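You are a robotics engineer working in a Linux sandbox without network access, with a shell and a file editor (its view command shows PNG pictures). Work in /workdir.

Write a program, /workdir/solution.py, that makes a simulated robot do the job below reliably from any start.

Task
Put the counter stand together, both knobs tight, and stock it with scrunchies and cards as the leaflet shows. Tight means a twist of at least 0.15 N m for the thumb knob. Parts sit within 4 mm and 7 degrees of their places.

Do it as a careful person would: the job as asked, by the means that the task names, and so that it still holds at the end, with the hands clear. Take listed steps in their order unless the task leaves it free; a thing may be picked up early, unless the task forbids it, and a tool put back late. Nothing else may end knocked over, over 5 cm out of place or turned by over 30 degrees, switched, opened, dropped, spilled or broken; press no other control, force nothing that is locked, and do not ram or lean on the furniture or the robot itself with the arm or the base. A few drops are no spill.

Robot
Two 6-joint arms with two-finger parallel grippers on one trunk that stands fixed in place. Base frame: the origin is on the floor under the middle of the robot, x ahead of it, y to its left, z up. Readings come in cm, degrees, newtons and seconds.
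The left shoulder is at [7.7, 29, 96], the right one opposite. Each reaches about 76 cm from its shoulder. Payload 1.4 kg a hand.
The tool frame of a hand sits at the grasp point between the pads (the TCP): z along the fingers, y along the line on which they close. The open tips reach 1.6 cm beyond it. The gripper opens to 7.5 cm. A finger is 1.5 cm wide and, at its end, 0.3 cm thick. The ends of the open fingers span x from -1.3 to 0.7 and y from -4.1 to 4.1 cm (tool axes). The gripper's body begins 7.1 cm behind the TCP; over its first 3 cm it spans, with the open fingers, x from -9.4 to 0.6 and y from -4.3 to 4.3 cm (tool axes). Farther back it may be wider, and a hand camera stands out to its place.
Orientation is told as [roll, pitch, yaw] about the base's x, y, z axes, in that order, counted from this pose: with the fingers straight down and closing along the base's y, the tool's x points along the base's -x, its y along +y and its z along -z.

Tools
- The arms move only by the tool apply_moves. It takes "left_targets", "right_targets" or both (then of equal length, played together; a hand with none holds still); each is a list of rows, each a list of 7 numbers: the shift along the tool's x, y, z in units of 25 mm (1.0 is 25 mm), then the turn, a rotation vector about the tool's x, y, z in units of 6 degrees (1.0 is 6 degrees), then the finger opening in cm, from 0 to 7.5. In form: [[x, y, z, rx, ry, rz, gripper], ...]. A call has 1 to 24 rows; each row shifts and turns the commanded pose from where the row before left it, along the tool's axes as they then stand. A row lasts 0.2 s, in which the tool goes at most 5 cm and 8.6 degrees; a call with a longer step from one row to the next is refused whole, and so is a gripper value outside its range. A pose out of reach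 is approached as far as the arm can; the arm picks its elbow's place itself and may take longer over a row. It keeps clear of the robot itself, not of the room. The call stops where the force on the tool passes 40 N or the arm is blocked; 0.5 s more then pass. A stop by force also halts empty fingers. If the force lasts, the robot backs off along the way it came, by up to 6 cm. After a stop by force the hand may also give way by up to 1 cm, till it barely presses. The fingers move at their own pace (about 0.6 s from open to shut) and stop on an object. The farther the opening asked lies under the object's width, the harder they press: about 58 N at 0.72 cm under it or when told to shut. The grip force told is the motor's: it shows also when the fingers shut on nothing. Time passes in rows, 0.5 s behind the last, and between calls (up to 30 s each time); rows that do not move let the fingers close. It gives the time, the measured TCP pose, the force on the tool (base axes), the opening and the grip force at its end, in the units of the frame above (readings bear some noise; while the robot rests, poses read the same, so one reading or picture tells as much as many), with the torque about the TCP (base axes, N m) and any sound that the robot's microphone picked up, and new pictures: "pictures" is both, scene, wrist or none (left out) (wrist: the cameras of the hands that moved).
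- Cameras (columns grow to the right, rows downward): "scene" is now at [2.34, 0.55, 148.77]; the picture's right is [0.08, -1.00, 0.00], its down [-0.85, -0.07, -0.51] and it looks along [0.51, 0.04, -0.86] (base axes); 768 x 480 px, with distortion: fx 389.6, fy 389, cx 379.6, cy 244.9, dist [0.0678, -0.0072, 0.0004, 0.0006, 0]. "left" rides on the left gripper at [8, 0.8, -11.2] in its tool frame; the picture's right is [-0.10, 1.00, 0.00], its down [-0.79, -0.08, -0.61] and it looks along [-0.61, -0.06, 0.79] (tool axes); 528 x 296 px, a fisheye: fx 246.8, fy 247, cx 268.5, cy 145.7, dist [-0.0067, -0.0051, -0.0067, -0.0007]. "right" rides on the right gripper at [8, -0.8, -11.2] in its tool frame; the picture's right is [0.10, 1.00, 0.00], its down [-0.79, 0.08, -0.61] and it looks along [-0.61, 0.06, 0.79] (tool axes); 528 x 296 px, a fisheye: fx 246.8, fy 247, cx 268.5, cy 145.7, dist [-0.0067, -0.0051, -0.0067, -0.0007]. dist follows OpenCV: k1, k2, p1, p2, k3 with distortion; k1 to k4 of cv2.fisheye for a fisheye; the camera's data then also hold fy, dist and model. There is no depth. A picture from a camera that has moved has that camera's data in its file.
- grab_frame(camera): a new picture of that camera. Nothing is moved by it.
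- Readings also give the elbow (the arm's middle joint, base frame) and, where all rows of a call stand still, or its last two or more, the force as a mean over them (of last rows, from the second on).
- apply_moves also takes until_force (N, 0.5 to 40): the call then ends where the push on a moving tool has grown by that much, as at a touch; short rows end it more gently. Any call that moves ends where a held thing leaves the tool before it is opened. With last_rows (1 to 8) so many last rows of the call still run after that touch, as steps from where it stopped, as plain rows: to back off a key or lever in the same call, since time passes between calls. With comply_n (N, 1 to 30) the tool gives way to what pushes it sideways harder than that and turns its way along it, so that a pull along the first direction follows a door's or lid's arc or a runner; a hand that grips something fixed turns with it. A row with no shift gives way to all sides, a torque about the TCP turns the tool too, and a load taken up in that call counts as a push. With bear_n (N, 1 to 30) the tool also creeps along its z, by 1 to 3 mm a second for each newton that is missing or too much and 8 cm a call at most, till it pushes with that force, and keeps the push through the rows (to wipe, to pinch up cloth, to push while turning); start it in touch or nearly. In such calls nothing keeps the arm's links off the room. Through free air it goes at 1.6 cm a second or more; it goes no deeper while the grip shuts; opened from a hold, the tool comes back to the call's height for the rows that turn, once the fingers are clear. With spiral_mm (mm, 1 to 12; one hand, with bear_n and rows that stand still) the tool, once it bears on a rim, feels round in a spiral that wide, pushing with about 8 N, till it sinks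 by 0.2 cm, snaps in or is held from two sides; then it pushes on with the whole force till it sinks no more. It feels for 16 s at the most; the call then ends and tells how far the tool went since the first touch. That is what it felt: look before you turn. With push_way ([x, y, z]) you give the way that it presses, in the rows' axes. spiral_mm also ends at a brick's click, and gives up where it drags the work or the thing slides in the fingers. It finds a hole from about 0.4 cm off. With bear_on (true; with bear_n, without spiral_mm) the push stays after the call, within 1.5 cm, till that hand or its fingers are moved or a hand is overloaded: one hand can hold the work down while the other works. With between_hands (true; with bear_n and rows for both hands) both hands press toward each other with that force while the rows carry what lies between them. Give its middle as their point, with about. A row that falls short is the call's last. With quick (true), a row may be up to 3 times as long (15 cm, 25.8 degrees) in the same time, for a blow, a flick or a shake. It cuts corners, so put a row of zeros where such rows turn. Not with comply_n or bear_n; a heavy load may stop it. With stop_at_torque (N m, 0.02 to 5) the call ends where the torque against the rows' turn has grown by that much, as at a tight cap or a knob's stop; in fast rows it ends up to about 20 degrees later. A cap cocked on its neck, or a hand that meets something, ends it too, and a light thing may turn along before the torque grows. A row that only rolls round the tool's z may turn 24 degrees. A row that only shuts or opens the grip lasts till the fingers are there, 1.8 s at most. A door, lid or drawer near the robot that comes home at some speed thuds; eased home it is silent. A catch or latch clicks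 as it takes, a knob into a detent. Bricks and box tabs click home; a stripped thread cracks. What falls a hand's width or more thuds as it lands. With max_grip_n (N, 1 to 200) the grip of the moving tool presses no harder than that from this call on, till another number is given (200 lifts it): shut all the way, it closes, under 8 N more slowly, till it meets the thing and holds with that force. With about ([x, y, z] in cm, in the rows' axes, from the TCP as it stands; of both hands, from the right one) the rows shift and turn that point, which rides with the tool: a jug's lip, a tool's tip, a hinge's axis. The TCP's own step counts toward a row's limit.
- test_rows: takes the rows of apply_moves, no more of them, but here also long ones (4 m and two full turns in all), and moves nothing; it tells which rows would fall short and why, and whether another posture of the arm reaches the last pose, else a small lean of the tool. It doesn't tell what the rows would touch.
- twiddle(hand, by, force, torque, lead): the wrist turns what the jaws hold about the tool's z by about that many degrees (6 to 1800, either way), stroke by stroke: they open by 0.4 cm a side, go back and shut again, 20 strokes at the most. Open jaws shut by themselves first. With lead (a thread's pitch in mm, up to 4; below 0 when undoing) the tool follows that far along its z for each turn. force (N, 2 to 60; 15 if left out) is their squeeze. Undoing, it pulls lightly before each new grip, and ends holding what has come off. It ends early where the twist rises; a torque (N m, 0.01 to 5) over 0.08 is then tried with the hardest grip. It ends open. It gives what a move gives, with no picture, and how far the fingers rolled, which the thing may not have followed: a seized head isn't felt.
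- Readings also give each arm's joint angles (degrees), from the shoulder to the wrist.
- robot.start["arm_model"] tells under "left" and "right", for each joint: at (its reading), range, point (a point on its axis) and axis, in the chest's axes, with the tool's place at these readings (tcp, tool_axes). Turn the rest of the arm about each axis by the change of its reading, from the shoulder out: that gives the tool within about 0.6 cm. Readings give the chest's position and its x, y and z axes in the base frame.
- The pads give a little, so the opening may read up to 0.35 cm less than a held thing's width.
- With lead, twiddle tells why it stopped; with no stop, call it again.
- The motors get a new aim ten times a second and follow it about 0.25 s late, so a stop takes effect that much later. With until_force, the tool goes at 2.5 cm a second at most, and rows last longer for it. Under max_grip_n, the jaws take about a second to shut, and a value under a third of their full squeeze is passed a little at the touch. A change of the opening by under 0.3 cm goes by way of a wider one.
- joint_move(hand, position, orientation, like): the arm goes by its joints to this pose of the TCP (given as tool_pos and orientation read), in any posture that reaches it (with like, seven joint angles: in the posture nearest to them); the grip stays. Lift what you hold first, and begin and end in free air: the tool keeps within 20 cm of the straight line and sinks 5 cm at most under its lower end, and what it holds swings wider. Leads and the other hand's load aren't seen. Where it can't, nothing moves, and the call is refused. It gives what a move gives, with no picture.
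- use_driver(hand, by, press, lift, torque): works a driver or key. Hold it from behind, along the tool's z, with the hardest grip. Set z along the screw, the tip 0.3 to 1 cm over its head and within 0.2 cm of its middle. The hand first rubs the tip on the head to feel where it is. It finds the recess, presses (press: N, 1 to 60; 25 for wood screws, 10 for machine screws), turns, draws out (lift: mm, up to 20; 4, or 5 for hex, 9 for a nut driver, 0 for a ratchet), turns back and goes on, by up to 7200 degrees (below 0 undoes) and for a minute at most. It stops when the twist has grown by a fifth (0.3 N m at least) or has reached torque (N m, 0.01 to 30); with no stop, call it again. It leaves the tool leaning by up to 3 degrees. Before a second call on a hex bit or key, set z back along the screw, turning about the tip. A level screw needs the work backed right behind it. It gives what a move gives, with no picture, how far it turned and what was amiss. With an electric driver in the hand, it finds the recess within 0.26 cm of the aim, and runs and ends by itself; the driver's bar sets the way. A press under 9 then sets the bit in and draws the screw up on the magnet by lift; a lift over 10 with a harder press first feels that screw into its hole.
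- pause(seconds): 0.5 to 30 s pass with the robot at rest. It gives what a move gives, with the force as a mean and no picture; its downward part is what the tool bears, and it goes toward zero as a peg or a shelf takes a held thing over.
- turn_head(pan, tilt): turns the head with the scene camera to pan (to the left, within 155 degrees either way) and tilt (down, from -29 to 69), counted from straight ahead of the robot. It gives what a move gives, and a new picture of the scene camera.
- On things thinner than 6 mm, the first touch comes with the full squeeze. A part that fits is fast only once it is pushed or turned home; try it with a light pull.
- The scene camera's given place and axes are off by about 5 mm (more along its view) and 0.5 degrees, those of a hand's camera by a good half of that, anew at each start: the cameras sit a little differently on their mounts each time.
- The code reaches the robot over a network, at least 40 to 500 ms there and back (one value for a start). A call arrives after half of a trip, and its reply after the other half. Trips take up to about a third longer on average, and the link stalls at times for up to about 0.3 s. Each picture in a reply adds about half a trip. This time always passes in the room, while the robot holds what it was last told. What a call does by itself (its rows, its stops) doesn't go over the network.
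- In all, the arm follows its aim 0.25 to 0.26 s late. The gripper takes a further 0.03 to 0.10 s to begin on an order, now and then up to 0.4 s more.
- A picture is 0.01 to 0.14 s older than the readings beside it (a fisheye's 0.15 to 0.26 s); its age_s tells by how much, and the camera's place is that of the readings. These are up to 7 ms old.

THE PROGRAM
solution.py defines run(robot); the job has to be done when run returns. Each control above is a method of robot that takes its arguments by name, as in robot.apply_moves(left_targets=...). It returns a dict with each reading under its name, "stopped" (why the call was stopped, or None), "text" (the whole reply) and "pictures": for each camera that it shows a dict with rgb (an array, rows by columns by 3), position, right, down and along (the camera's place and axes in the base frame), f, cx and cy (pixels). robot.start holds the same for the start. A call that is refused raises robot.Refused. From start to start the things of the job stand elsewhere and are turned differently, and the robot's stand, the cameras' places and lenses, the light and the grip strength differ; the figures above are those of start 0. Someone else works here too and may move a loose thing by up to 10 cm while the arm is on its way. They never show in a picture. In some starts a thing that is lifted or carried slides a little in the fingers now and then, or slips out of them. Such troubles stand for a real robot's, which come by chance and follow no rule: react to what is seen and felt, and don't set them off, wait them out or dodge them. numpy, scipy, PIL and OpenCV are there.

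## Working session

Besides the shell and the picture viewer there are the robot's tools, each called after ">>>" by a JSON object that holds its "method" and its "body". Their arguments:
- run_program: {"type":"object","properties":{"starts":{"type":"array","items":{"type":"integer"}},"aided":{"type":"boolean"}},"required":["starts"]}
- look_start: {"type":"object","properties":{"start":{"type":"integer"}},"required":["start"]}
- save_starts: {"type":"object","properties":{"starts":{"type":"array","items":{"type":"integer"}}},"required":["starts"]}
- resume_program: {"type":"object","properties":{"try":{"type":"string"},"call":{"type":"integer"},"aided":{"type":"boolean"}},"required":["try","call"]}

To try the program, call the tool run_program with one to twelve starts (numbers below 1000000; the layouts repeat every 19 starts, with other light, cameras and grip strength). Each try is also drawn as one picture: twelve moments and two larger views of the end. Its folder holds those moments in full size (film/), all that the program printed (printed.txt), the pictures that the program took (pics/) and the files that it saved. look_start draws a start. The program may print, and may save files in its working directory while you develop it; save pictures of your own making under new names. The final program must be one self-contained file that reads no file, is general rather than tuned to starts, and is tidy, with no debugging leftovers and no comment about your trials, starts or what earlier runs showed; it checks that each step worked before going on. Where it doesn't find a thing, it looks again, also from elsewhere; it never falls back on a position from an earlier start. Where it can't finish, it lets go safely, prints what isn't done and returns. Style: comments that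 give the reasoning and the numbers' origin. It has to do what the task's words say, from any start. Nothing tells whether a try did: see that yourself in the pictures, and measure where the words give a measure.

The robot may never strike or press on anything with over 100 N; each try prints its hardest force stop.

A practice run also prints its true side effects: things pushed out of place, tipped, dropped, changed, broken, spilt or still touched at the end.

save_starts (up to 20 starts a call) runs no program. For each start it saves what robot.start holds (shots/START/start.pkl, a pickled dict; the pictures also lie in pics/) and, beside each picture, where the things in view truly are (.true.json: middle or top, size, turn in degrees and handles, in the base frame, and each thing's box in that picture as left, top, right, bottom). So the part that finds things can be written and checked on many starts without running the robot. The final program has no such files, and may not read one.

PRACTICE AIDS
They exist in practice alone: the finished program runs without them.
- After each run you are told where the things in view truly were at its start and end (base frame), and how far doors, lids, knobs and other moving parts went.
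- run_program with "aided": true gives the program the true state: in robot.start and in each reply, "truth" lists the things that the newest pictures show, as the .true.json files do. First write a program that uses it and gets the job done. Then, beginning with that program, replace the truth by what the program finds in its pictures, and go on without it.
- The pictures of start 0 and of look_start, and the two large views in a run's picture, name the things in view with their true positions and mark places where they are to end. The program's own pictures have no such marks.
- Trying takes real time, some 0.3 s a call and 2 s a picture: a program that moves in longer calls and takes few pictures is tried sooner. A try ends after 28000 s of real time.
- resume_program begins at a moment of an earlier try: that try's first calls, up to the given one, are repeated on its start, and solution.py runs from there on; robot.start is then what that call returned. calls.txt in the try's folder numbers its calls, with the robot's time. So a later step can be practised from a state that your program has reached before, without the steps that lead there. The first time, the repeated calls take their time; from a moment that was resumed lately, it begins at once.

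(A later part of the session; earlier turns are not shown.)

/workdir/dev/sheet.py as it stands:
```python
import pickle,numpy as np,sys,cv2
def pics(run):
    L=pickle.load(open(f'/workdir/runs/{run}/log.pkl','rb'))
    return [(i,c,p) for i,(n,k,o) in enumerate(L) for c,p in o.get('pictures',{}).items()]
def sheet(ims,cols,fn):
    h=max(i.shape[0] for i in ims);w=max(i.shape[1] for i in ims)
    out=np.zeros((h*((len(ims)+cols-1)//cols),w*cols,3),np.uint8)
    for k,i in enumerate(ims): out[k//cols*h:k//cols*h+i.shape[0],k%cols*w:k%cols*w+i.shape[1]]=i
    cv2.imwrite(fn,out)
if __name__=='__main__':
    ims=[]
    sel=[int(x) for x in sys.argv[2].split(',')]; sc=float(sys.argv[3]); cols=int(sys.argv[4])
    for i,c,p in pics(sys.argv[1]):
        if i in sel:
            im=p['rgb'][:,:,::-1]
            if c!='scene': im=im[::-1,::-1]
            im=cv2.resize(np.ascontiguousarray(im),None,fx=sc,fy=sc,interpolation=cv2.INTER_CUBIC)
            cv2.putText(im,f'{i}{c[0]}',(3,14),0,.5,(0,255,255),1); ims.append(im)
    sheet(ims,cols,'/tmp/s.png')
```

View /workdir/runs/062_start149/film.png

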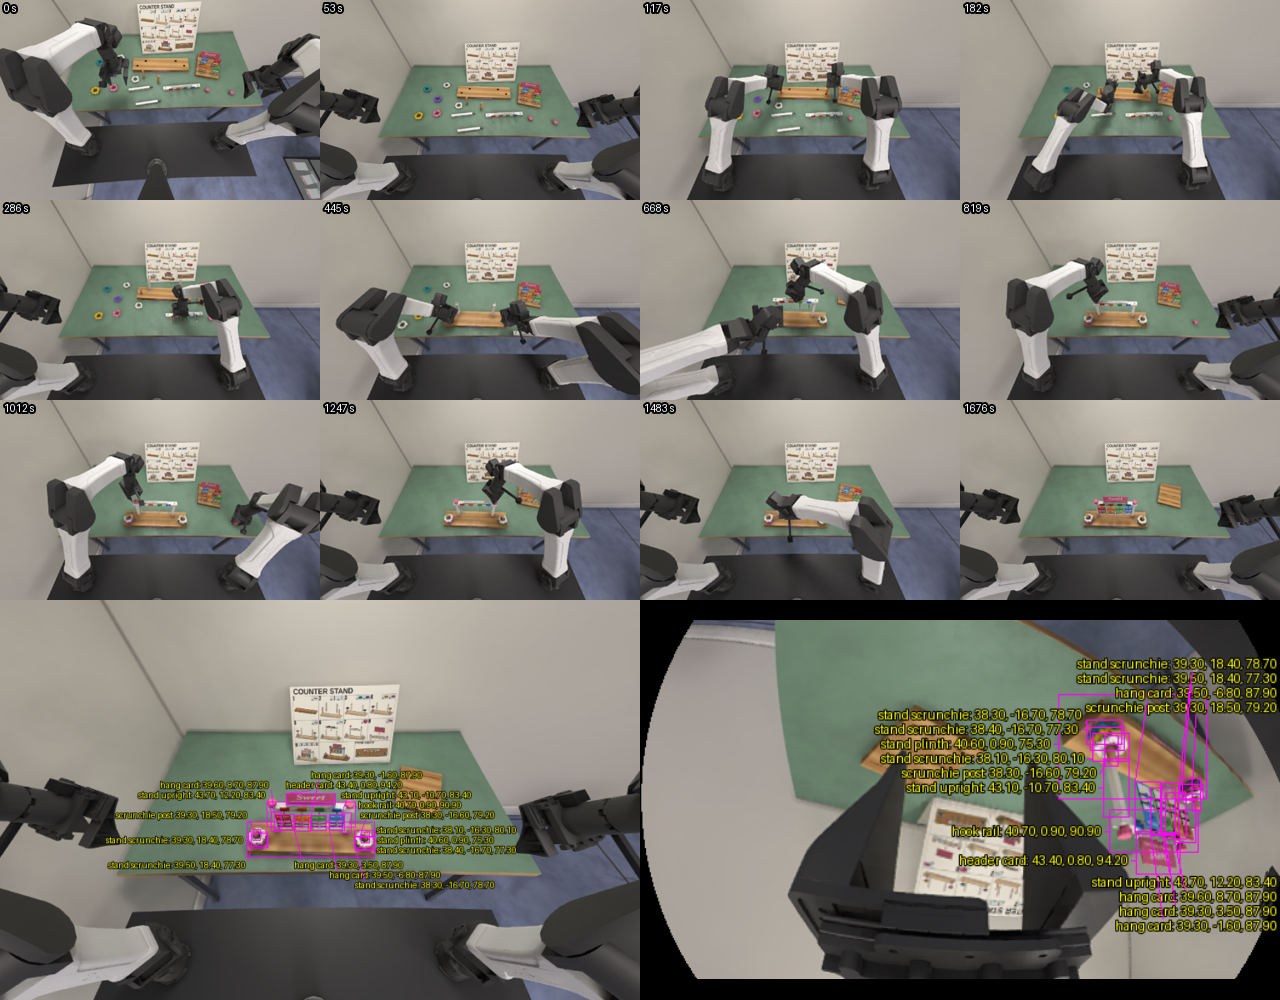

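```bash
cd /workdir/dev; grep -n "def hook_on" -A50 p80_job.py | cut -c1-160; grep -n "CARD_\|HOOK" p30_parts.py | cut -c1-170; ls ../runs/062_start149/pics | sort -n | tail -30 | tr '\n' ' '; cat ../runs/062_start152/printed.txt
```

```text
573:    def hook_on(self, place, short):
574-        """Threads a card onto its hook from the front, and lets it down `short` cm before its place."""
575-        run, inward = place.local[0, 3] - HOOK_TIP, place.at[:3, 0]
576-        arm, card, seat = self.bring(place, (short - run - 2) * inward, shift(x=-short))
577-
578-        def before(out, up=CARD_PLAY):
579-            return place.at @ shift(-out, 0, up) @ inv(card.local)
580-
581-        def hole():
582-            """Looks where the card's hole is, from the hook's tip."""
583-            card.loosen(card.jolt(0.1, 3))
584-            self.sway(0.1)
585-            self.look([arm], card)
586-            dbg('card', rel(card, place.at))
587-            return put(inv(place.at) @ card.at, CARD_HOLE * EZ) - (-run, 0, CARD_HOLE + CARD_PLAY)
588-
589-        for _ in range(4):
590-            hole()
591-            arm.line(before(run + 1), 0.5)
592-            hole()
593-            arm.take_aim()
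594-            arm.home_in(before(run + 0.3), -inward, about=put(card.local, CARD_HOLE * EZ))
595-            arm.line(before(short), 0.3)
596-            on, *off = hole()
597-            if on > 1.0 and norm(off) < 0.55:  # one that butts against the tip gets 0.8 cm, as the stand gives way
598-                arm.line(before(short, 0.1), 0.3)
599-                self.release(arm, self.rail, -2.5 * inward)
600-                card.attach(self.rail, seat @ shift(x=-short), spread(0.15, 2))
601-                return
602-            arm.line(before(run + 1.5), 0.3)
603-        raise Trouble(f"the {place.name} does not go onto its hook")
604-
605-    def hang(self, place):
606-        """Hangs a card near the tip of its hook, clear of its neighbours, and pushes it on to its place.
607-
608-        A card keeps any twist that it gets on a hook. The push with two fingertips squares it.
609-        """
610-        if not place.filled:
611-            self.hook_on(place, 1.2)
612-            for each in self.places:  # the fingers may have brushed the neighbours, so these are looked at again
613-                each.finished &= each.kind != "card" or abs(each.local[1, 3] - place.local[1, 3]) > 6
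614-        card = place.thing
615-        tips = [shift(-0.32, 0, CARD_HOLE) @ tool_axes(0, tilt) @ shift(0.7, 0, -1.55) for tilt in (38, 46, 55)]
616-        tips, arm = max(itertools.product(tips, [arm for arm in self.arms[::-1] if not arm.load]),
617-                        key=lambda pair: min(pair[1].leeway(pair[1].joints_for(place.at @ pair[0])), 4))
618-        for attempt in range(5):
619-            arm.opening, before = 6.0, place.at @ shift(x=-3.5) @ tips
620-            (arm.travel if norm((arm.at - before)[:3, 3]) > 4 else arm.line)(before)
621-            card.loosen(spread(0.15, (2, 2, 8)))
622-            if not self.look([arm], card):
623-                raise self.lose(card, "is not on its hook")
10:HOOK_TIP, HOOK_HEIGHT = -6.6, 0.8
11:CARD_HEIGHT, CARD_HOLE, CARD_PLAY = 8.5, 6.45, 0.3  # the play is the hole's radius less the hook's
17:HOOKS = {"red": 7.8, "orange": 2.6, "green": -2.6, "blue": -7.8}
21:CARD_SLOTS = [shift(x, y, 0.6) @ turn(EY, 3) for x in (-7.75, -1.15) for y in (-4.2, 4.2)]
46:    bare = (x > -1) | (abs(y[:, None] - list(HOOKS.values())).min(1) > 1.4)  # edges that no label covers
51:    for label, y in HOOKS.items():
54:        shape += box(None, (HOOK_TIP, -1.2), (y - 0.2, y + 0.2), (HOOK_HEIGHT - 0.2, HOOK_HEIGHT + 0.2))
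63:    face = mark("any", ring(0.5, 0.1) + (CARD_HOLE, 0, 0)) + mark("any", rectangle((0.3, 5.5), (-1.95, 1.95), 0.1))
64:    return box(colour, (-0.1, 0.1), (-2.2, 2.2), (0, CARD_HEIGHT)) + face.placed(FRONT)
1023_right.json 1023_right.png 1027_right.json 1027_right.png 1032_right.json 1032_right.png 1039_right.json 1039_right.png 1042_right.json 1042_right.png 1045_right.json 1045_right.png 1049_right.json 1049_right.png 1055_right.json 1055_right.png 1057_right.json 1057_right.png 1061_right.json 1061_right.png 1066_right.json 1066_right.png 1074_right.json 1074_right.png 1081_right.json 1081_right.png 1084_right.json 1084_right.png 1086_scene.json 1086_scene.png The left pink knob is tight at 0.28 N m.
The right pink knob is tight at 0.33 N m.
The stand is built and stocked.
```

```bash
cd /workdir/dev; sed -n 1,160p p60_rig.py | cut -c1-160
```

```text
# ---------------------------------------------------------------- looking round

class Rig:
    """The robot, the things, and what is known of them."""

    def __init__(self, robot):
        self.robot, self.belief, self.arms = robot, Filter(), []
        self.left, self.right = self.arms = [Arm(self, side) for side in ("left", "right")]
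        self.head = Node(self.belief, None, np.eye(4), spread(0, 0))
        kit = [("plinth", "wood"), ("rack", "wood"), ("header", "pink")] + [("card", colour) for colour in HOOKS]
        kit += [("rail", "white")] + [("upright", "white")] * 2
        kit += [("scrunchie", colour) for stack in STACKS.values() for colour in stack]
        kit += [("knob", "pink")] * 2 + [("post", "wood")] * 2
        self.things = [Thing(self.belief, *entry) for entry in kit]
        self.plinth, self.rack = self.things[:2]
        self.table, self.room = None, DECK
        # At the start the hands look down on the table; the head sees it well only once they are parked.
        self.table_colours = {arm.side: View(robot.start["pictures"][arm.side]).table_colour for arm in self.arms}

    def call(self, name, **arguments):
        reply = getattr(self.robot, name)(**arguments)
        for arm in self.arms:
            arm.note(reply)
        return reply

    def move(self, rows, **options):
        """Plays rows for one arm or both. Returns the last reply."""
        count = max(map(len, rows.values()))
        rows = {arm: some + [[0] * 6 + some[-1][6:]] * (count - len(some)) for arm, some in rows.items()}
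        for first in range(0, count, 24):
            reply = self.call("apply_moves", **{arm.side + "_targets": rows[arm][first:first + 24] for arm in rows},
                              **options)
            if reply["stopped"] or "out of reach" in reply["text"]:
                for arm in rows:
                    arm.lose_aim()
                break
        for arm in rows:
            if arm.load and (arm.width < 0.5 * arm.hold.width - 0.2 or "left the tool" in reply["text"]):
                raise self.lose(arm.load, "slipped out")
        return reply

    def picture(self, camera, reply=None):
        reply = reply or self.call("grab_frame", camera=camera)
        view = View(reply["pictures"][camera], self.table_colours.get(camera))
        self.table_colours.setdefault(camera, view.table_colour)
        return view

    def all(self, kind, state=None):
        return [thing for thing in self.things if thing.kind == kind and state in (None, thing.state)]

    def lose(self, thing, why):
        """Marks a thing as lost. Returns the trouble to raise."""
        thing.fallen, thing.state = thing.fallen or thing.state != "loose" or thing.kind == "post", "lost"
        thing.attach(None, thing.at, spread(0, 0))
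        for arm in self.arms:
            arm.load = None if arm.load is thing else arm.load
        return Trouble(f"the {thing} {why}")

    def other(self, arm):
        return self.right if arm is self.left else self.left

    def nearest(self, thing):
        return min(self.arms, key=lambda arm: norm(thing.centre - arm.linkage.base[:3, 3]))

    def solids(self, but=()):
        """Everything in the room except the arms."""
        return sum((thing.shape.bulk(thing.at) for thing in self.things if thing.state != "lost" and thing not in but),
                   self.room)

    def obstacles(self, arm, but=()):
        return self.solids([arm.load, *but]) + self.other(arm).body()

    def cover(self, thing):
        return self.solids([thing]) + self.left.body() + self.right.body()

    def view(self, arm=None):
        """A new picture from a hand's camera, or from the head's."""
        view = self.picture(arm.side if arm else "scene")
        if arm:  # the camera's told place is a newer reading of the tool
            arm.read(view.at @ inv(arm.bracket), arm.linkage.read, 0.01)
        view.camera = arm.camera if arm else self.head
        view.at = view.camera.at
        return view

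    def observe(self, view, thing, jolt=None):
        """Fits a thing where it should be or, failing that, where a push or a slip would put it."""
        if jolt is None:
            jolt = thing.jolt(0.4, 2) if thing.state == "home" else thing.jolt(0.8, 6)
        others = self.solids([thing] + [self.rack] * (thing.parent is self.rack))
        strays = [at for at in thing.strays(view.camera) if others.gap(put(at, thing.skin)).min() > -0.5]
        return self.belief.observe(view, thing, thing.shape, self.cover(thing), thing.rough, jolt, strays)

    def register(self, view, but=()):
        """Pins the camera down on the large things in the picture."""
        for thing in self.things:
            large = thing.kind in ("plinth", "rack", "rail", "upright")
            if large and thing.state in ("loose", "home") and thing not in but:
                self.observe(view, thing)

    def turn_head(self, pan, tilt):
        view = self.picture("scene", self.call("turn_head", pan=pan, tilt=tilt))
        self.head.attach(None, view.at, spread((0.5, 0.5, 0.7), 0.5))
        view.camera = self.head
        return view

    def park(self, arm):
        """Out to the side, where the arm hides nothing on the table."""
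        target = shift(27, 46 * arm.sign, 102) @ tool_axes(-20 * arm.sign, 24)
        if norm(arm.at[:3, 3] - target[:3, 3]) > 3:
            arm.travel(target, right_of_way=False)

    def locate(self, view, thing):
        """Searches a whole picture for a lost thing."""
        cover = self.cover(thing)
        if thing.kind in ("card", "header") and self.rack.state != "lost":
            for slot in CARD_SLOTS if thing.kind == "card" else [HEADER_SLOT]:
                top = [(0, y, 2 * thing.middle[2] - down) for y in (-1.6, -1, 1, 1.6) for down in (0.5, 1.5, 2.5)]
                hue = np.median(sample(view.chroma, view.project(put(self.rack.at @ slot, top))[None])[0], 0)
                if thing.kind == "header" or thing.colour == min(HOOKS, key=lambda colour: off_colour(hue, colour)):
                    thing.attach(self.rack, slot, spread((0.1, 0.1, 0.03), (0.3, 2, 0.5)))
                    if self.observe(view, thing).match > (0.5 if thing.fallen else 0.2):
                        thing.state = "loose"
                        return
        thing.attach(None, thing.at, spread(0, 0))
        if thing.kind in ("card", "header") and not thing.fallen:
            return
        fit = Plan(view, cover, self.table).find(thing)
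        for base in (self.plinth, self.rack) if thing.fallen else ():  # it may have landed on them
            x, y, top = base.shape.corners().max(0) + (3, 3, 0)
            over_it = box(None, (-x, x), (-y, y), (-9, 9)).placed(base.at)
            fit = fit or Plan(view, cover, over_it, TABLE + top).find(thing)
        if fit:
            thing.attach(None, fit.at, thing.sliding(fit.at, 1.0, 2))
            if self.observe(view, thing).good:
                thing.state = "loose"

    def survey(self, view):
        """Checks in a picture that each thing is still there, and seeks those that are not."""
        for thing in self.things:
            if thing.state == "loose" or thing.state == "home" and view.camera is self.head:
                fit = self.observe(view, thing)
                gone = fit.due > 5 and not fit.good
                if gone and thing.kind == "scrunchie" and thing.parent:
                    # In a stack it hardly shows, so it is gone only if it is seen elsewhere.
                    gone = Plan(view, self.cover(None), self.table).find(thing)
                if gone:
                    thing.fallen, thing.state = thing.fallen or thing.state == "home", "lost"
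        for thing in self.things:
            if thing.state == "lost":
                self.locate(view, thing)
        self.tell_ends(view)

    def tell_ends(self, view):
        """Checks at which end each lying upright has its stud. That takes a clear view of both ends from above."""
        eye, round_the_stud = view.at[:3, 3], list(itertools.product([0], (-1.5, 0, 1.5), (15, 17.5)))
        for thing in self.all("upright", "loose"):
            flipped, cover = thing.at @ shift(z=UPRIGHT_LENGTH) @ turn(EX, 180), self.cover(thing)
            ends = np.r_[put(thing.at, round_the_stud), put(flipped, round_the_stud)]
            clear = view.shows(view.project(ends)).all() and cover.entry(eye, ends).min() > 1
            if (clear and unit(eye - thing.centre)[2] > 0.6
```

```bash
cd /workdir/dev; grep -n "watch(\|self.park(" p70_hands.py p80_job.py | cut -c1-190; sed -n 340,372p p80_job.py | cut -c1-160; grep -n "def crown" -A45 p80_job.py | cut -c1-160; grep -n "def register" -A75 p40_world.py p60_rig.py | cut -d- -f2- | cut -c1-160
```

```text
p80_job.py:64:            self.park(arm)
p80_job.py:76:            self.park(arm)
p80_job.py:116:        eyes = [arm] + (self.watch(self.other(arm), sights, arm.camera) or [None])
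p80_job.py:342:        eyes = [arm] + self.watch(self.other(arm), stud, arm.camera)
p80_job.py:405:        look(*self.watch(self.other(arm), put(place.at, [0 * EZ, 3 * EZ]), arm.camera))
p80_job.py:406:        self.park(self.other(arm))  # the turning hand needs the room
p80_job.py:435:        self.park(self.other(arm))
p80_job.py:551:        eyes = [arm] + (self.watch(self.other(arm), slot, arm.camera) or [None])
p80_job.py:661:            self.park(self.right)
p80_job.py:663:            self.park(arm)
p80_job.py:731:                self.park(arm)
        far = max(uprights, key=lambda each: norm(each.at[:3, 3] - arm.linkage.base[:3, 3]))
        stud = put(far.at, [(0, 0, UPRIGHT_LENGTH - 1), (0, 0, STUD_TIP + 2)])
        eyes = [arm] + self.watch(self.other(arm), stud, arm.camera)
        for aside in whorl(0.05, 12):
            arm.line(over(STUD + 0.8), 0.3)
            height(0.1)
            if arm.peck(over(STUD, aside), put(rail.local, holes), 0.9) and height(2) < STUD - 0.3:
                arm.line(over(-0.3), 0.2)
                for force in (2, 3, 4):
                    arm.press([over(-0.1, way) for way in ring(0.2, count=8)[:, :2]], -force * EZ, rail.local[:3, 3])
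                    arm.press([over(0)] * 3, 0 * EZ)
                    if height(2) < 0.5:
                        self.release(arm, self.plinth)
                        rail.attach(self.plinth, seat, spread(0.2, 2.2))
                        if height(1) > 0.3:
                            raise self.lose(rail, "is not down on the uprights")
                        return
        raise Trouble("the rail does not go over the studs")

    def sway(self, cm):
        """Allows for the rail having swayed on the uprights, which have play in their sockets."""
        self.rail.loosen(spread((cm, cm, 0.02), 0.3))
        for upright in self.all("upright"):
            upright.loosen(spread(0, cm / UPRIGHT_LENGTH / DEG))

    def stroke(self, arm, place, grip):
        """The headings, 7 degrees apart, of the longest clockwise turn that an arm can give a knob."""
        yaws = np.arange(360, -360, -7)
        tools = np.array([[place.at @ shift(z=up) @ turn(EZ, yaw) @ grip for yaw in yaws] for up in (0, 2.1)])
        joints = arm.joints_for(tools)
        # The wrist may stop short of its limit, by a degree for every four that the elbow opens.
        bend = joints[..., 3] - joints[..., 2] / 4
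        fine = ((arm.leeway(joints) > 3) & (bend < LIMITS[1, 3])).all(0)
523:    def crown(self, place):
524-        """Stands the header in the rail's slot: one corner first, along to the slot's end, and then level."""
525-        header, = self.all("header")
526-        for _ in range(3):
527-            end = self.present_header(header, place.at) if header.parent is self.rack else None
528-            if end is None:
529-                break
530-            self.rack_stood = self.rack.at if self.rack_stood is None else self.rack_stood
531-            self.slide_rack(end)
532-        checkpoint(self, 'presented')
533-        arm, header, seat = self.bring(place, 2.5 * EZ)
534-        depth, corner = RIDGE_TOP - SLOT_FLOOR, np.array([0, 7 * arm.sign, 0])  # the corner next to the camera
535-
536-        def dipped(slant, inset, up):
537-            return (place.at @ pose(corner + (0, -inset * arm.sign, depth + up)) @ turn(EX, -slant * arm.sign)
538-                    @ pose(-corner) @ inv(header.local))
539-
540-        def heights():
541-            """Looks how far the two lower corners are from the slot's floor."""
542-            header.loosen(header.jolt(0.1, 2))
543-            self.sway(0.1)
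544-            if self.look(eyes, header) is False and not arm.load:
545-                raise self.lose(header, "has not stayed in its slot")
546-            dbg('header', rel(header, place.at), tr('header'), tr('rail'))
547-            return norm(put(inv(place.at) @ header.at, [corner, -corner])[:, ::2])
548-
549-        arm.line(dipped(8, 0.8, 1.2))
550-        slot = put(place.at, [(0, -4, 0), (0, 4, 0), (0, 0, 4)])
551-        eyes = [arm] + (self.watch(self.other(arm), slot, arm.camera) or [None])
552-        for _ in range(4):
553-            heights()
554-            arm.line(dipped(8, 0.8, 0.8), 0.3)
555-            heights()
556-            if arm.peck(dipped(8, 0.8, 0), put(header.local, corner), 0.7, np.array([0, 1, -1, 2, -2, 3, -3]) * 0.08):
557-                # The slot is only a millimetre longer than the header, so the corner is pushed against its end.
558-                way = [(8, inset) for inset in np.linspace(0.8, -0.2, 8)]
559-                way += [(slant, -0.2) for slant in range(7, -1, -1)]
560-                pushes = [min(i / 2, 2.5) * arm.sign * place.at[:3, 1] - 1.5 * EZ for i in range(len(way))]
561-                arm.press([dipped(*step, -depth) for step in way + [(0, 0)] * 3], pushes + [-2 * EZ] * 3,
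562-                          put(header.local, corner), led=True)
563-                arm.press([arm.at] * 2, -0.5 * EZ)
564-                if heights().max() < 0.45:
565-                    self.release(arm, self.rail, -3 * arm.at[:3, 2])
566-                    header.attach(self.rail, seat, spread(0.1, 2))
567-                    if heights().max() > 0.45:
568-                        raise self.lose(header, "is not down in its slot")
p60_rig.py:93:    def register(self, view, but=()):
94-        """Pins the camera down on the large things in the picture."""
95-        for thing in self.things:
96-            large = thing.kind in ("plinth", "rack", "rail", "upright")
97-            if large and thing.state in ("loose", "home") and thing not in but:
98-                self.observe(view, thing)
99-
100-    def turn_head(self, pan, tilt):
101-        view = self.picture("scene", self.call("turn_head", pan=pan, tilt=tilt))
102-        self.head.attach(None, view.at, spread((0.5, 0.5, 0.7), 0.5))
103-        view.camera = self.head
104-        return view
105-
106-    def park(self, arm):
107-        """Out to the side, where the arm hides nothing on the table."""
108-        target = shift(27, 46 * arm.sign, 102) @ tool_axes(-20 * arm.sign, 24)
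109-        if norm(arm.at[:3, 3] - target[:3, 3]) > 3:
110-            arm.travel(target, right_of_way=False)
111-
112-    def locate(self, view, thing):
113-        """Searches a whole picture for a lost thing."""
114-        cover = self.cover(thing)
115-        if thing.kind in ("card", "header") and self.rack.state != "lost":
116-            for slot in CARD_SLOTS if thing.kind == "card" else [HEADER_SLOT]:
117-                top = [(0, y, 2 * thing.middle[2] - down) for y in (-1.6, -1, 1, 1.6) for down in (0.5, 1.5, 2.5)]
118-                hue = np.median(sample(view.chroma, view.project(put(self.rack.at @ slot, top))[None])[0], 0)
119-                if thing.kind == "header" or thing.colour == min(HOOKS, key=lambda colour: off_colour(hue, colour)):
120-                    thing.attach(self.rack, slot, spread((0.1, 0.1, 0.03), (0.3, 2, 0.5)))
121-                    if self.observe(view, thing).match > (0.5 if thing.fallen else 0.2):
122-                        thing.state = "loose"
123-                        return
124-        thing.attach(None, thing.at, spread(0, 0))
125-        if thing.kind in ("card", "header") and not thing.fallen:
126-            return
127-        fit = Plan(view, cover, self.table).find(thing)
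128-        for base in (self.plinth, self.rack) if thing.fallen else ():  # it may have landed on them
129-            x, y, top = base.shape.corners().max(0) + (3, 3, 0)
130-            over_it = box(None, (-x, x), (-y, y), (-9, 9)).placed(base.at)
131-            fit = fit or Plan(view, cover, over_it, TABLE + top).find(thing)
132-        if fit:
133-            thing.attach(None, fit.at, thing.sliding(fit.at, 1.0, 2))
134-            if self.observe(view, thing).good:
135-                thing.state = "loose"
136-
137-    def survey(self, view):
138-        """Checks in a picture that each thing is still there, and seeks those that are not."""
139-        for thing in self.things:
140-            if thing.state == "loose" or thing.state == "home" and view.camera is self.head:
141-                fit = self.observe(view, thing)
142-                gone = fit.due > 5 and not fit.good
143-                if gone and thing.kind == "scrunchie" and thing.parent:
144-                    # In a stack it hardly shows, so it is gone only if it is seen elsewhere.
145-                    gone = Plan(view, self.cover(None), self.table).find(thing)
146-                if gone:
147-                    thing.fallen, thing.state = thing.fallen or thing.state == "home", "lost"
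148-        for thing in self.things:
149-            if thing.state == "lost":
150-                self.locate(view, thing)
151-        self.tell_ends(view)
152-
153-    def tell_ends(self, view):
154-        """Checks at which end each lying upright has its stud. That takes a clear view of both ends from above."""
155-        eye, round_the_stud = view.at[:3, 3], list(itertools.product([0], (-1.5, 0, 1.5), (15, 17.5)))
156-        for thing in self.all("upright", "loose"):
157-            flipped, cover = thing.at @ shift(z=UPRIGHT_LENGTH) @ turn(EX, 180), self.cover(thing)
158-            ends = np.r_[put(thing.at, round_the_stud), put(flipped, round_the_stud)]
159-            clear = view.shows(view.project(ends)).all() and cover.entry(eye, ends).min() > 1
160-            if (clear and unit(eye - thing.centre)[2] > 0.6
161-                    and end_evidence(view, thing, flipped) > end_evidence(view, thing, thing.at) + 0.35
162-                    and Fit(view, thing.shape, thing.at, spread(0.1, 0.5), cover).good):
163-                dbg('flipped', thing.centre, tr('upright'))
164-                thing.attach(None, flipped, thing.sliding(flipped, 0.3, 1))
165-
166-    def study(self, thing):
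167-        """Looks from three sides how a thing lies. One view does not tell whether it leans on something."""
168-        arm, views = self.nearest(thing), [self.view()]
```

```bash
cd /workdir/dev; grep -h "def look" -A22 p60_rig.py p70_hands.py | cut -c1-160;  grep -h "def watch" -A40 p60_rig.py p70_hands.py | cut -c1-160; grep -h "def travel" -A45 p50_arm.py | cut -c1-160; cat t_cardlook.py | head -50; cat t_hangs.py | head -30; grep -h "hangs" ../runs/060_*/printed.txt ../runs/059_*/printed.txt | head -40
```

```text
    def look(self, arms, *things):
        """Pictures from some hands (None is the head). Tells whether the last thing is there; None if it is hidden."""
        fits = []
        for arm in arms:
            view = self.view(arm)
            self.register(view, things)
            fits.append([self.observe(view, thing) for thing in things][-1])
        return any(fit.good for fit in fits) if max(fit.due for fit in fits) > 5 else None

    def close_in(self, arm, thing, at, opening, back=EZ, right_of_way=True):
        """Brings the open fingers round a thing, to the pose `at` in its axes."""
        arm.travel(pose(4 * back) @ thing.at @ at, opening, right_of_way)
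        arm.way_out = 4 * back
        for _ in range(3):
            before = thing.centre
            there = self.look([arm], thing)
            if not there and thing.state == "loose":  # a card seen edge on is there if its rack is
                there = self.look([arm, None], thing.parent or thing)
                if there is False:
                    raise self.lose(thing.parent or thing, "is not where it was")
            if norm((pose(2 * back) @ thing.at @ at - arm.at)[:3, 3]) < 0.4 and norm(thing.centre - before) < 0.3:
                break
            arm.line(pose(3 * back) @ thing.at @ at)
    def watch(self, arm, points, camera):
        """Has a hand look at some points, from near by and across another camera's view. Returns it, if it can."""
        middle = np.mean(points, 0)
        sight = unit((-0.4, 0, 0.92))  # in tool axes: just past the fingertips
        tools = np.array([pose(middle) @ tool_axes(yaw, tilt) @ pose(-arm.camera.local[:3, 3] - away * sight)
                          for yaw in range(-120, 121, 15) for tilt in (0, 15, 30, 42, 54)
                          for away in (20, 24, 29, 35, 43)] + [arm.at])
        joints = arm.joints_for(tools)
        eyes = (tools @ arm.camera.local)[:, :3, 3]
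        across = norm(np.cross(unit(eyes - middle), unit(camera.at[:3, 3] - middle)))
        cost = norm(eyes - middle) / (across + 0.3)
        cost[-1] *= 0.75  # staying put is preferred
        obstacles = self.obstacles(arm)
        for i in np.argsort(cost):
            rays = unit(put(inv(tools[i] @ arm.camera.local), points))
            if arm.leeway(joints[i]) < 3 or rays[:, 2].min() < 0.75 or abs(rays[:, 1] + 0.25).max() > 0.22:
                continue
            if (arm.clearance(joints[i:i + 1], obstacles, WIDE)[0] > 2.5
                    and arm.apart(joints[i:i + 1])[0] > 7
                    and obstacles.entry(eyes[i], np.array(points)).min() > 0.93):
                if i < len(tools) - 1:
                    arm.travel(tools[i], WIDE, right_of_way=False)
                return [arm]
        return []
    def travel(self, target, opening=None, right_of_way=True):
        """Goes to a pose round whatever is in the way."""
        self.opening = self.opening if opening is None or self.load else opening
        goal, self.way_out = self.reach(target), None
        if right_of_way and self.apart(np.linspace(self.linkage.read, goal, 9)[1:]).min() < 4:
            self.rig.park(self.rig.other(self))
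        self.take_aim()
        self.trim = 0.4 * self.trim + 0.6 * DROOP
        postures, corners = [self.linkage.read], self.route(goal, self.rig.obstacles(self))
        if not corners:
            self.dead_ends.append(target)
            raise Trouble(f"no free way for the {self.side} arm")
        for corner in corners:
            if len(postures) > 1:  # the arm lags, and would cut the corner unless it waits there
                postures += postures[-1:] * 2
            fine = np.linspace(postures[-1], corner, 13)
            tools = self.linkage.frames(fine)[-1]
            steps = np.array([twist_to(a, b) for a, b in zip(tools, tools[1:])])
            rows = int(12 * max(norm(steps[:, :3]).max() / 4, norm(steps[:, 3:]).max() / (7.6 * DEG))) + 1
            postures += list(np.linspace(postures[-1], corner, rows + 1)[1:])
        # A half-length last row keeps the arm from overshooting.
        reply = self.follow(postures[1:-1] + [0.25 * postures[-2] + 0.75 * goal, goal])
        if reply["stopped"] or norm(self.at[:3, 3] - target[:3, 3]) > 2.5:
            raise Trouble(f"the {self.side} arm stopped on its way: {reply['stopped']}")


from lab import *
for d in sorted(glob.glob('/workdir/runs/05[08]*')+glob.glob('/workdir/runs/046*')):
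    run=d.split('/')[-1]
    if not glob.glob(d+'/log.pkl'): continue
    L,O=load(run)
    for o in O:
        if 'card' in o['name'] and o['at'][2,3]<75.5 and o['n']>300 and o['due']>5: print(run,o['n'],o['cam'],o['name'].split()[0],round(o['match'],2),round(o['due']),int(o['good']))
import re,glob,numpy as np,pickle
np.set_printoptions(precision=2,suppress=True,linewidth=200)
S=[];B=[]
for d in sorted(glob.glob('/workdir/runs/0[56][08]_*')+glob.glob('/workdir/runs/049_*')):
    L=pickle.load(open(d+'/log.pkl','rb'))[0]; C={e[0]:e[3] for e in L if isinstance(e[3],dict)}
    T=[o['truth'] for o in C.values() if o.get('truth') and 'scene' in o.get('pictures',{})]
    if not T: continue
    P=sorted((t['centre'] for t in T[-1] if 'post' in t['name']),key=lambda c:-c[1])
    if len(P)<2: continue
    P=np.array(P)[:,:2]; y=P[0]-P[1]; y/=np.linalg.norm(y); x=np.array([y[1],-y[0]])
    for block in open(d+'/debug.txt').read().split('CHECKPOINT'):
        s=[]
        for m in re.finditer(r'hangs \[([^]]*)\] \[\(\[([^]]*)\]',block):
            v=np.array(m.group(1).split(),float); c=np.array(m.group(2).split(','),float)
            s.append((v[0],(c[:2]-P.mean(0))@x-0.6,v[5]))
        if s: S.append((d[-12:],np.array(s))); B+=s
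B=np.array(B); B=B[abs(B[:,0]-B[:,1])<.6]; near=B[B[:,0]>-.6]; print('true-seen',(near[:,1]-near[:,0]).mean(),(near[:,1]-near[:,0]).std(),len(near))
F=[s for _,s in S if s[0,0]<-.6 and len(s)>1]
a=np.array([s[1,:2] for s in F]); print('first push',len(a),a.mean(0),a.std(0),np.percentile(a[:,0],[0,5,25,50,75,95,100]))
a=np.array([s[-1,:2] for s in F]); print('final',a.mean(0),a.std(0),np.percentile(a[:,1],[0,5,25,50,75,95,100]))
for s in F:
    if len(s)>2: print(s[:,0],s[:,2].round())
```

```bash
cd /workdir/dev; OMP_NUM_THREADS=1 timeout 300 python3 t_hangs.py; python3 - <<'E'
import cv2,glob
from sheet import sheet
ims=[]
for n in (1057,1061,1066,1074,1081,1084):
    im=cv2.imread(f'/workdir/runs/062_start149/pics/{n}_right.png'); cv2.putText(im,str(n),(3,16),0,.6,(0,255,255),2); ims.append(im)
sheet(ims,3,'/tmp/s.png')
E
tail -32 ../runs/062_start149/calls.txt | tr '\n' ';'
```

```text
true-seen -0.10605749224105668 0.07811679385770612 309
first push 163 [-0.05 -0.14] [0.13 0.15] [-0.39 -0.26 -0.14 -0.05  0.04  0.14  0.26]
final [-0.04 -0.13] [0.11 0.13] [-0.46 -0.36 -0.22 -0.12 -0.04  0.09  0.17]
[-1.23 -0.26 -0.01] [-0.  0. -0.]
[-1.11 -0.36 -0.  ] [-0. -1. -0.]
[-1.05 -0.39 -0.21] [ 0. -0. -0.]
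[-1.13 -0.3  -0.31 -0.26] [ 0. -0. -0. -0.]
[-1.08 -0.25 -0.16] [ 1. -0. -1.]
[-1.2  -0.27 -0.06] [-0. -1.  0.]
[-1.1  -0.26 -0.09] [-0. -1. -1.]
[-1.26 -0.37  0.07] [13. -0. -0.]
[-1.12 -0.26 -0.11] [-0. -1. -1.]
[-1.12 -0.28 -0.26 -0.12] [ 0. -1. -1. -0.]
[-1.13 -0.26 -0.08] [-0. -0.  0.]
994 1621.0 s apply_moves;995 1621.0 s grab_frame;996 1622.5 s apply_moves;997 1622.6 s grab_frame;998 1624.9 s apply_moves;999 1626.9 s apply_moves;1000 1628.8 s apply_moves;1001 1628.9 s grab_frame;1002 1630.2 s apply_moves;1003 1631.2 s apply_moves;1004 1632.5 s apply_moves;1005 1633.7 s apply_moves;1006 1633.8 s grab_frame;1007 1636.2 s apply_moves;1008 1638.7 s apply_moves;1009 1644.1 s apply_moves;1010 1646.2 s apply_moves;1011 1648.6 s apply_moves;1012 1650.0 s apply_moves;1013 1650.0 s grab_frame;1014 1652.5 s apply_moves;1015 1655.1 s apply_moves;1016 1660.5 s apply_moves;1017 1661.5 s apply_moves;1018 1664.4 s apply_moves;1019 1665.8 s apply_moves;1020 1665.8 s grab_frame;1021 1666.9 s joint_move;1022 1670.2 s apply_moves;1023 1670.2 s grab_frame;1024 1675.4 s apply_moves;1025 1675.5 s grab_frame;
```

View /tmp/s.png

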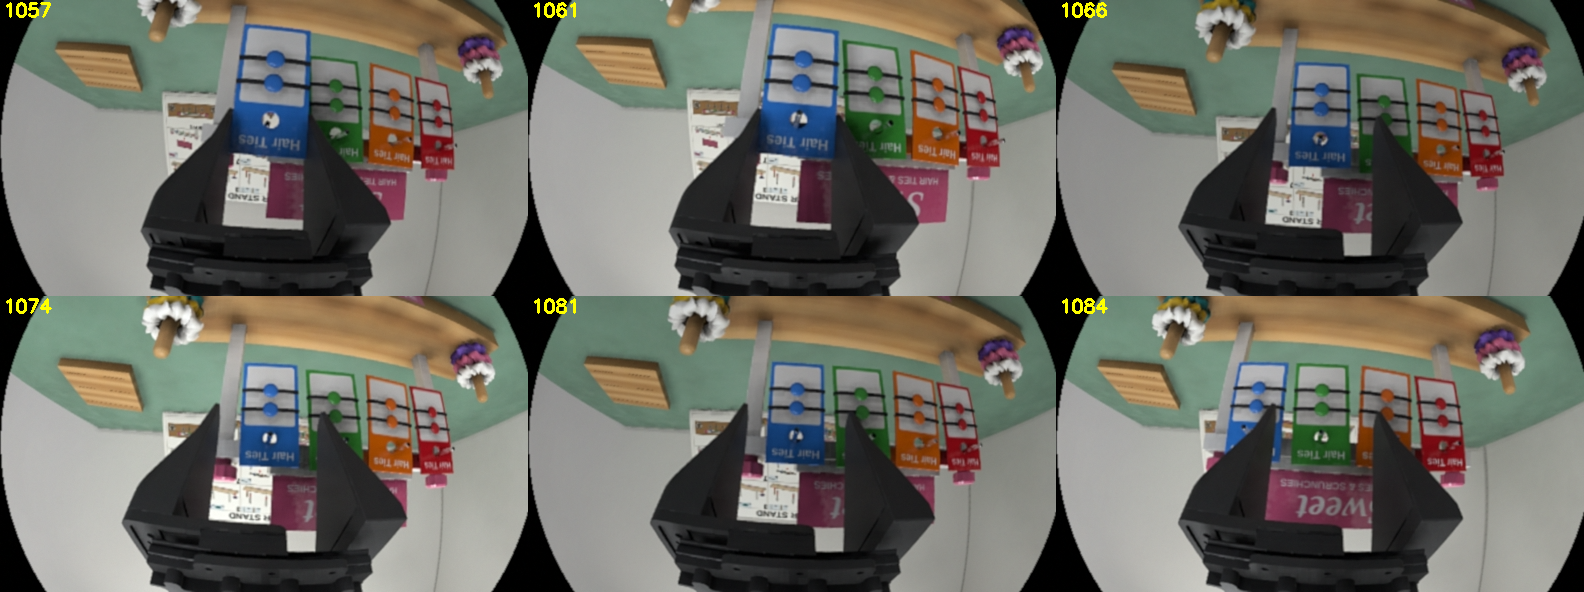

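```bash
cd /workdir/dev; sed -n 212,312p p50_arm.py | cut -c1-160; cat lab.py | head -40; grep -B3 -A12 "hangs" ../runs/060_start298/debug.txt | cut -c1-220 | sed -n 1,50p
```

```text
    def rows(self, aims):
        """Rows for apply_moves that lead through commanded poses."""
        rows = []
        for aim in aims:
            twist = twist_to(self.aim, aim)
            count = int(max(norm(twist[:3]) / 4.8, norm(twist[3:]) / (8.3 * DEG))) + 1
            for step in between(self.aim, aim, count):
                twist, self.aim = twist_to(self.aim, step), step
                rows.append([*(twist[:3] / 2.5).round(5).tolist(), *(twist[3:] / (6 * DEG)).round(5).tolist(),
                             float(self.opening)])
        self.stale += len(rows)
        return rows

    def lose_aim(self):
        """The robot has moved its command itself; the reading is the best guess of it."""
        self.aim, self.stale = self.reading, np.inf
        self.goal, self.lead = self.linkage.read, np.zeros(6)

    def steps(self, commands):
        """Rows for commanded joint angles."""
        joints = self.linkage.read
        for command in commands:
            step = np.clip(joints, command - FRICTION, command + FRICTION) - joints
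            joints, self.linkage.slack = joints + step, np.clip(self.linkage.slack - step, -BACKLASH, BACKLASH)
        return self.rows(self.linkage.frames(np.clip(commands, *LIMITS))[-1])

    def leading(self, postures):
        """Commands for postures, each joint led by the friction that holds it back."""
        commands = []
        for joints in postures:
            self.lead = np.clip(self.lead + 4 * (joints - self.goal), -FRICTION, FRICTION)
            self.goal = joints
            commands.append(joints + self.lead + self.trim)
        return commands + commands[-1:]  # a still row lets the arm catch up

    def play(self, commands, **options):
        return self.rig.move({self: self.steps(commands)}, **options)

    def follow(self, postures, **options):
        return self.play(self.leading(postures), **options)

    def reach(self, tools):
        joints = self.joints_for(tools)
        if self.leeway(joints).min() < -1:
            raise Trouble(f"the {self.side} arm does not reach")
        return joints

    def line(self, target, step=1.0, **options):
        """Moves the tool straight to a pose, `step` cm a row."""
        twist = twist_to(self.at, target)
        count = int(max(norm(twist[:3]), norm(twist[3:]) / (4 * DEG)) / step) + 1
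        return self.follow(self.reach(between(self.at, target, count)), **options)

    def home_in(self, target, back=EZ, within=0.1, about=np.zeros(3), tries=3):
        """Brings a point of the tool exactly to its place, coming from the side `back`.

        The joints stick and then jump by some millimetres, so nudging does not converge.
        The same short run-up, repeated with the last miss taken off, does.
        """
        goal = self.reach(target)
        run_up = self.reach(pose(back) @ target) - goal
        way = np.where(run_up < 0, 1, -1)
        goal = goal + way * BACKLASH
        run_up = -way * (2 * FRICTION + np.maximum(abs(run_up), 0.35 * DEG))
        for _ in range(tries):
            self.goal, self.lead = goal, way * FRICTION
            self.play([goal + self.lead + self.trim + part * run_up for part in (1, 1, 0.55, 0.28, 0.1, 0, 0)])
            miss = put(target, about) - put(self.at, about)
            if norm(np.cross(miss, unit(back))).max() < within and norm(miss).max() < within + 0.15:
                return
            self.trim = np.clip(self.trim + 0.75 * (goal - self.linkage.read), -3.5 * FRICTION, 3.5 * FRICTION)

    def peck(self, target, about, depth, offsets=(0, 0.06, -0.06)):
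        """Takes points of the tool straight down through their places. Tells whether they sank in.

        Only the three middle joints move in that, so a stroke strays in their plane alone.
        It is rehearsed to just above the place, and then made at a few offsets in that plane.
        """
        self.take_aim()
        self.home_in(shift(z=0.8) @ target, within=0.05, about=about, tries=5)
        still, out, shifted = self.goal, np.array([np.cos(self.goal[0]), np.sin(self.goal[0]), 0]), target
        middle = np.array([0, 1, 1, 1, 0, 0])
        self.lead = self.lead * middle  # the others would creep on under their lead

        def stroke(offset, end):
            heights = np.r_[1.2, 1.2, np.arange(1.0, end - 0.01, -0.2)]
            postures = self.reach(np.array([pose(offset * out + height * EZ) @ shifted for height in heights]))
            self.follow(np.where(middle, postures, still))
            return np.reshape(put(self.at, about) - put(target, about), (-1, 3))

        for _ in range(3):
            miss = stroke(0, 0.2).mean(0) - 0.2 * EZ
            dbg('  rehearsed', miss, miss @ out, np.cross(out, miss)[2])
            shifted = pose(-0.7 * (miss @ out * out + miss[2] * EZ)) @ shifted
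            if abs(miss @ out) < 0.05:
                break
        for offset in offsets:
            ends = stroke(offset, -depth)
            dbg('  pecked', offset, ends.ravel())
            if ends[:, 2].max() < -0.45 * depth:
                return True
import sys,pickle,glob,json,time
sys.path.insert(0,'/workdir/dev')
from sheet import sheet
for f in sorted(glob.glob('/workdir/dev/p[0-9][0-9]_*.py')): exec(compile(open(f).read(),f,'exec'))
np.set_printoptions(precision=2,suppress=True,linewidth=200)
def draw(view,items,sc=1.0,label='',crop=None):
    im=cv2.resize(view.rgb[:,:,::-1].astype(np.uint8),None,fx=sc,fy=sc,interpolation=cv2.INTER_CUBIC)
    for shape,at,col in items:
        o=Outline(view,shape,at,Shape())
        for p in o.pixels:
            x,y=np.rint((p+.5)*sc-.5).astype(int); im[y:y+1+(sc>2),x:x+1+(sc>2)]=col
    if crop is not None:
        (x,y),w,h=crop; im=cv2.getRectSubPix(im,(int(w*sc),int(h*sc)),(float(x*sc),float(y*sc)))
    if view.fisheye: im=im[::-1,::-1]
    im=np.ascontiguousarray(im); cv2.putText(im,label,(3,14),0,.5,(0,255,255),1)
    return im
def true_pose(t):
    n=t['name'];c=np.array(t['centre'])
    if 'upright' in n: return pose(c)@turn(EZ,t['yaw']+180)@turn(EY,90)@shift(z=-8.6)
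    return shift(c[0],c[1],t['foot_top_z'][0])@turn(EZ,t['yaw']+90)
def rect(v,T,xs,ys,ppc,label=''):
    """picture of the plane z=0 of frame T; x to the right, y up; grid ticks each cm"""
    X,Y=np.meshgrid(np.arange(xs[0],xs[1],1/ppc),np.arange(ys[1],ys[0],-1/ppc))
    im=cv2.remap(v.rgb,v.project(put(T,np.dstack([X,Y,0*X]))).astype(np.float32),None,cv2.INTER_CUBIC).clip(0,255).astype(np.uint8)[:,:,::-1].copy()
    for x in range(int(np.ceil(xs[0])),int(xs[1])+1):
        for y in range(int(np.ceil(ys[0])),int(ys[1])+1):
            cv2.circle(im,(int(round((x-xs[0])*ppc)),int(round((ys[1]-y)*ppc))),2 if x%5==0 and y%5==0 else 1,(0,0,255) if x==0 or y==0 else (255,0,0),-1)
    cv2.putText(im,label,(3,14),0,.5,(0,255,255),1)
    return im
def load(run):
    return pickle.load(open(glob.glob(f'/workdir/runs/{run}')[0]+'/log.pkl','rb'))
def reading(o,h):
    return pose(o[h+'_tool_pos'],Rotation.from_euler('xyz',o[h+'_orientation'],degrees=True).as_matrix())@tool_axes(0)
def track(L,h):
    """yields n, commanded poses of the call, reading"""
    aim=None
    for n,name,k,o in L:
        if not isinstance(o,dict): continue
        if name=='joint_move' and k['hand']==h:
            aim=pose(k['position'],Rotation.from_euler('xyz',k['orientation'],degrees=True).as_matrix())@tool_axes(0); yield n,[aim],reading(o,h),o
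[867 1570s] card [-4.7   0.06  0.28  0.27  0.47 -0.1 ]
[869 1572s] card [-3.63  0.25  0.39  0.41  0.28 -0.21]
[874 1582s] card [-1.34 -0.11  0.27 -0.27  0.12 -0.06]
[879 1587s] hangs [-1.16 -0.03 -0.05 -0.36 -0.41  0.29] [([37.5, 6.6, 87.9], [83.7, 92.2], -90.0)]
[886 1605s] hangs [-0.16  0.04 -0.    0.07  0.11 -0.58] [([38.5, 6.6, 87.9], [83.7, 92.2], -91.0)]
[886 1605s] CHECKPOINT green card
[899 1631s] card [-4.93  0.03 -0.18 -0.17  2.22  0.17]
[901 1633s] card [-3.66  0.    0.24 -0.24 -0.07  0.25]
[906 1642s] card [-1.22  0.09  0.22 -0.01  0.28 -0.16]
[911 1648s] hangs [-1.09 -0.01 -0.02 -0.79 -0.57 -0.15] [([37.6, 1.4, 87.9], [83.7, 92.2], -90.0)]
[918 1665s] hangs [-0.13 -0.09 -0.04 -2.3  -0.03 -0.45] [([38.5, 1.5, 87.9], [83.6, 92.3], -90.0)]
[918 1665s] CHECKPOINT orange card
[921 1669s] hangs [-0.16  0.    0.   -0.33 -0.04 -1.3 ] [([38.5, 6.6, 87.9], [83.7, 92.2], -91.0)]
[921 1669s] CHECKPOINT red card
[933 1695s] card [-4.69  0.5   0.58  0.76  0.22  0.14]
[935 1697s] card [-3.58  0.44  0.59  0.69 -0.07 -0.05]
[939 1704s] card [-1.2   0.    0.25 -0.2   0.12 -0.  ]
[944 1710s] hangs [-1.14  0.    0.01 -0.54 -0.1   0.29] [([37.6, 11.8, 87.9], [83.7, 92.2], -90.0)]
[952 1730s] hangs [-0.17 -0.05  0.01 -1.58 -0.17 -0.57] [([38.5, 11.8, 87.9], [83.6, 92.3], -90.0)]
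[952 1730s] CHECKPOINT orange card
[955 1735s] hangs [-0.16 -0.02  0.01 -0.33 -0.49 -1.11] [([38.5, 6.6, 87.9], [83.7, 92.2], -91.0)]
[955 1735s] CHECKPOINT blue card
[966 1759s] card [-4.62  0.04  0.11  0.09  0.12  0.28]
[968 1761s] card [-3.68 -0.09  0.35 -0.15  0.27  0.01]
[971 1766s] card [-1.17  0.11  0.44  0.06  0.3  -0.13]
[976 1772s] hangs [-1.15 -0.02  0.04 -0.2   0.22 -0.36] [([37.5, -3.8, 87.9], [83.7, 92.2], -90.0)]
[982 1788s] hangs [-0.05  0.1   0.05  1.97  0.2  -0.29] [([38.6, -3.8, 87.9], [83.6, 92.3], -90.0)]
[982 1788s] CHECKPOINT green card
[985 1793s] hangs [-0.11 -0.15  0.02 -2.62  0.13  0.02] [([38.5, 1.4, 87.9], [83.6, 92.3], -90.0)]
[988 1801s] CHECKPOINT end
[988 1801s] cpu 105.87
```

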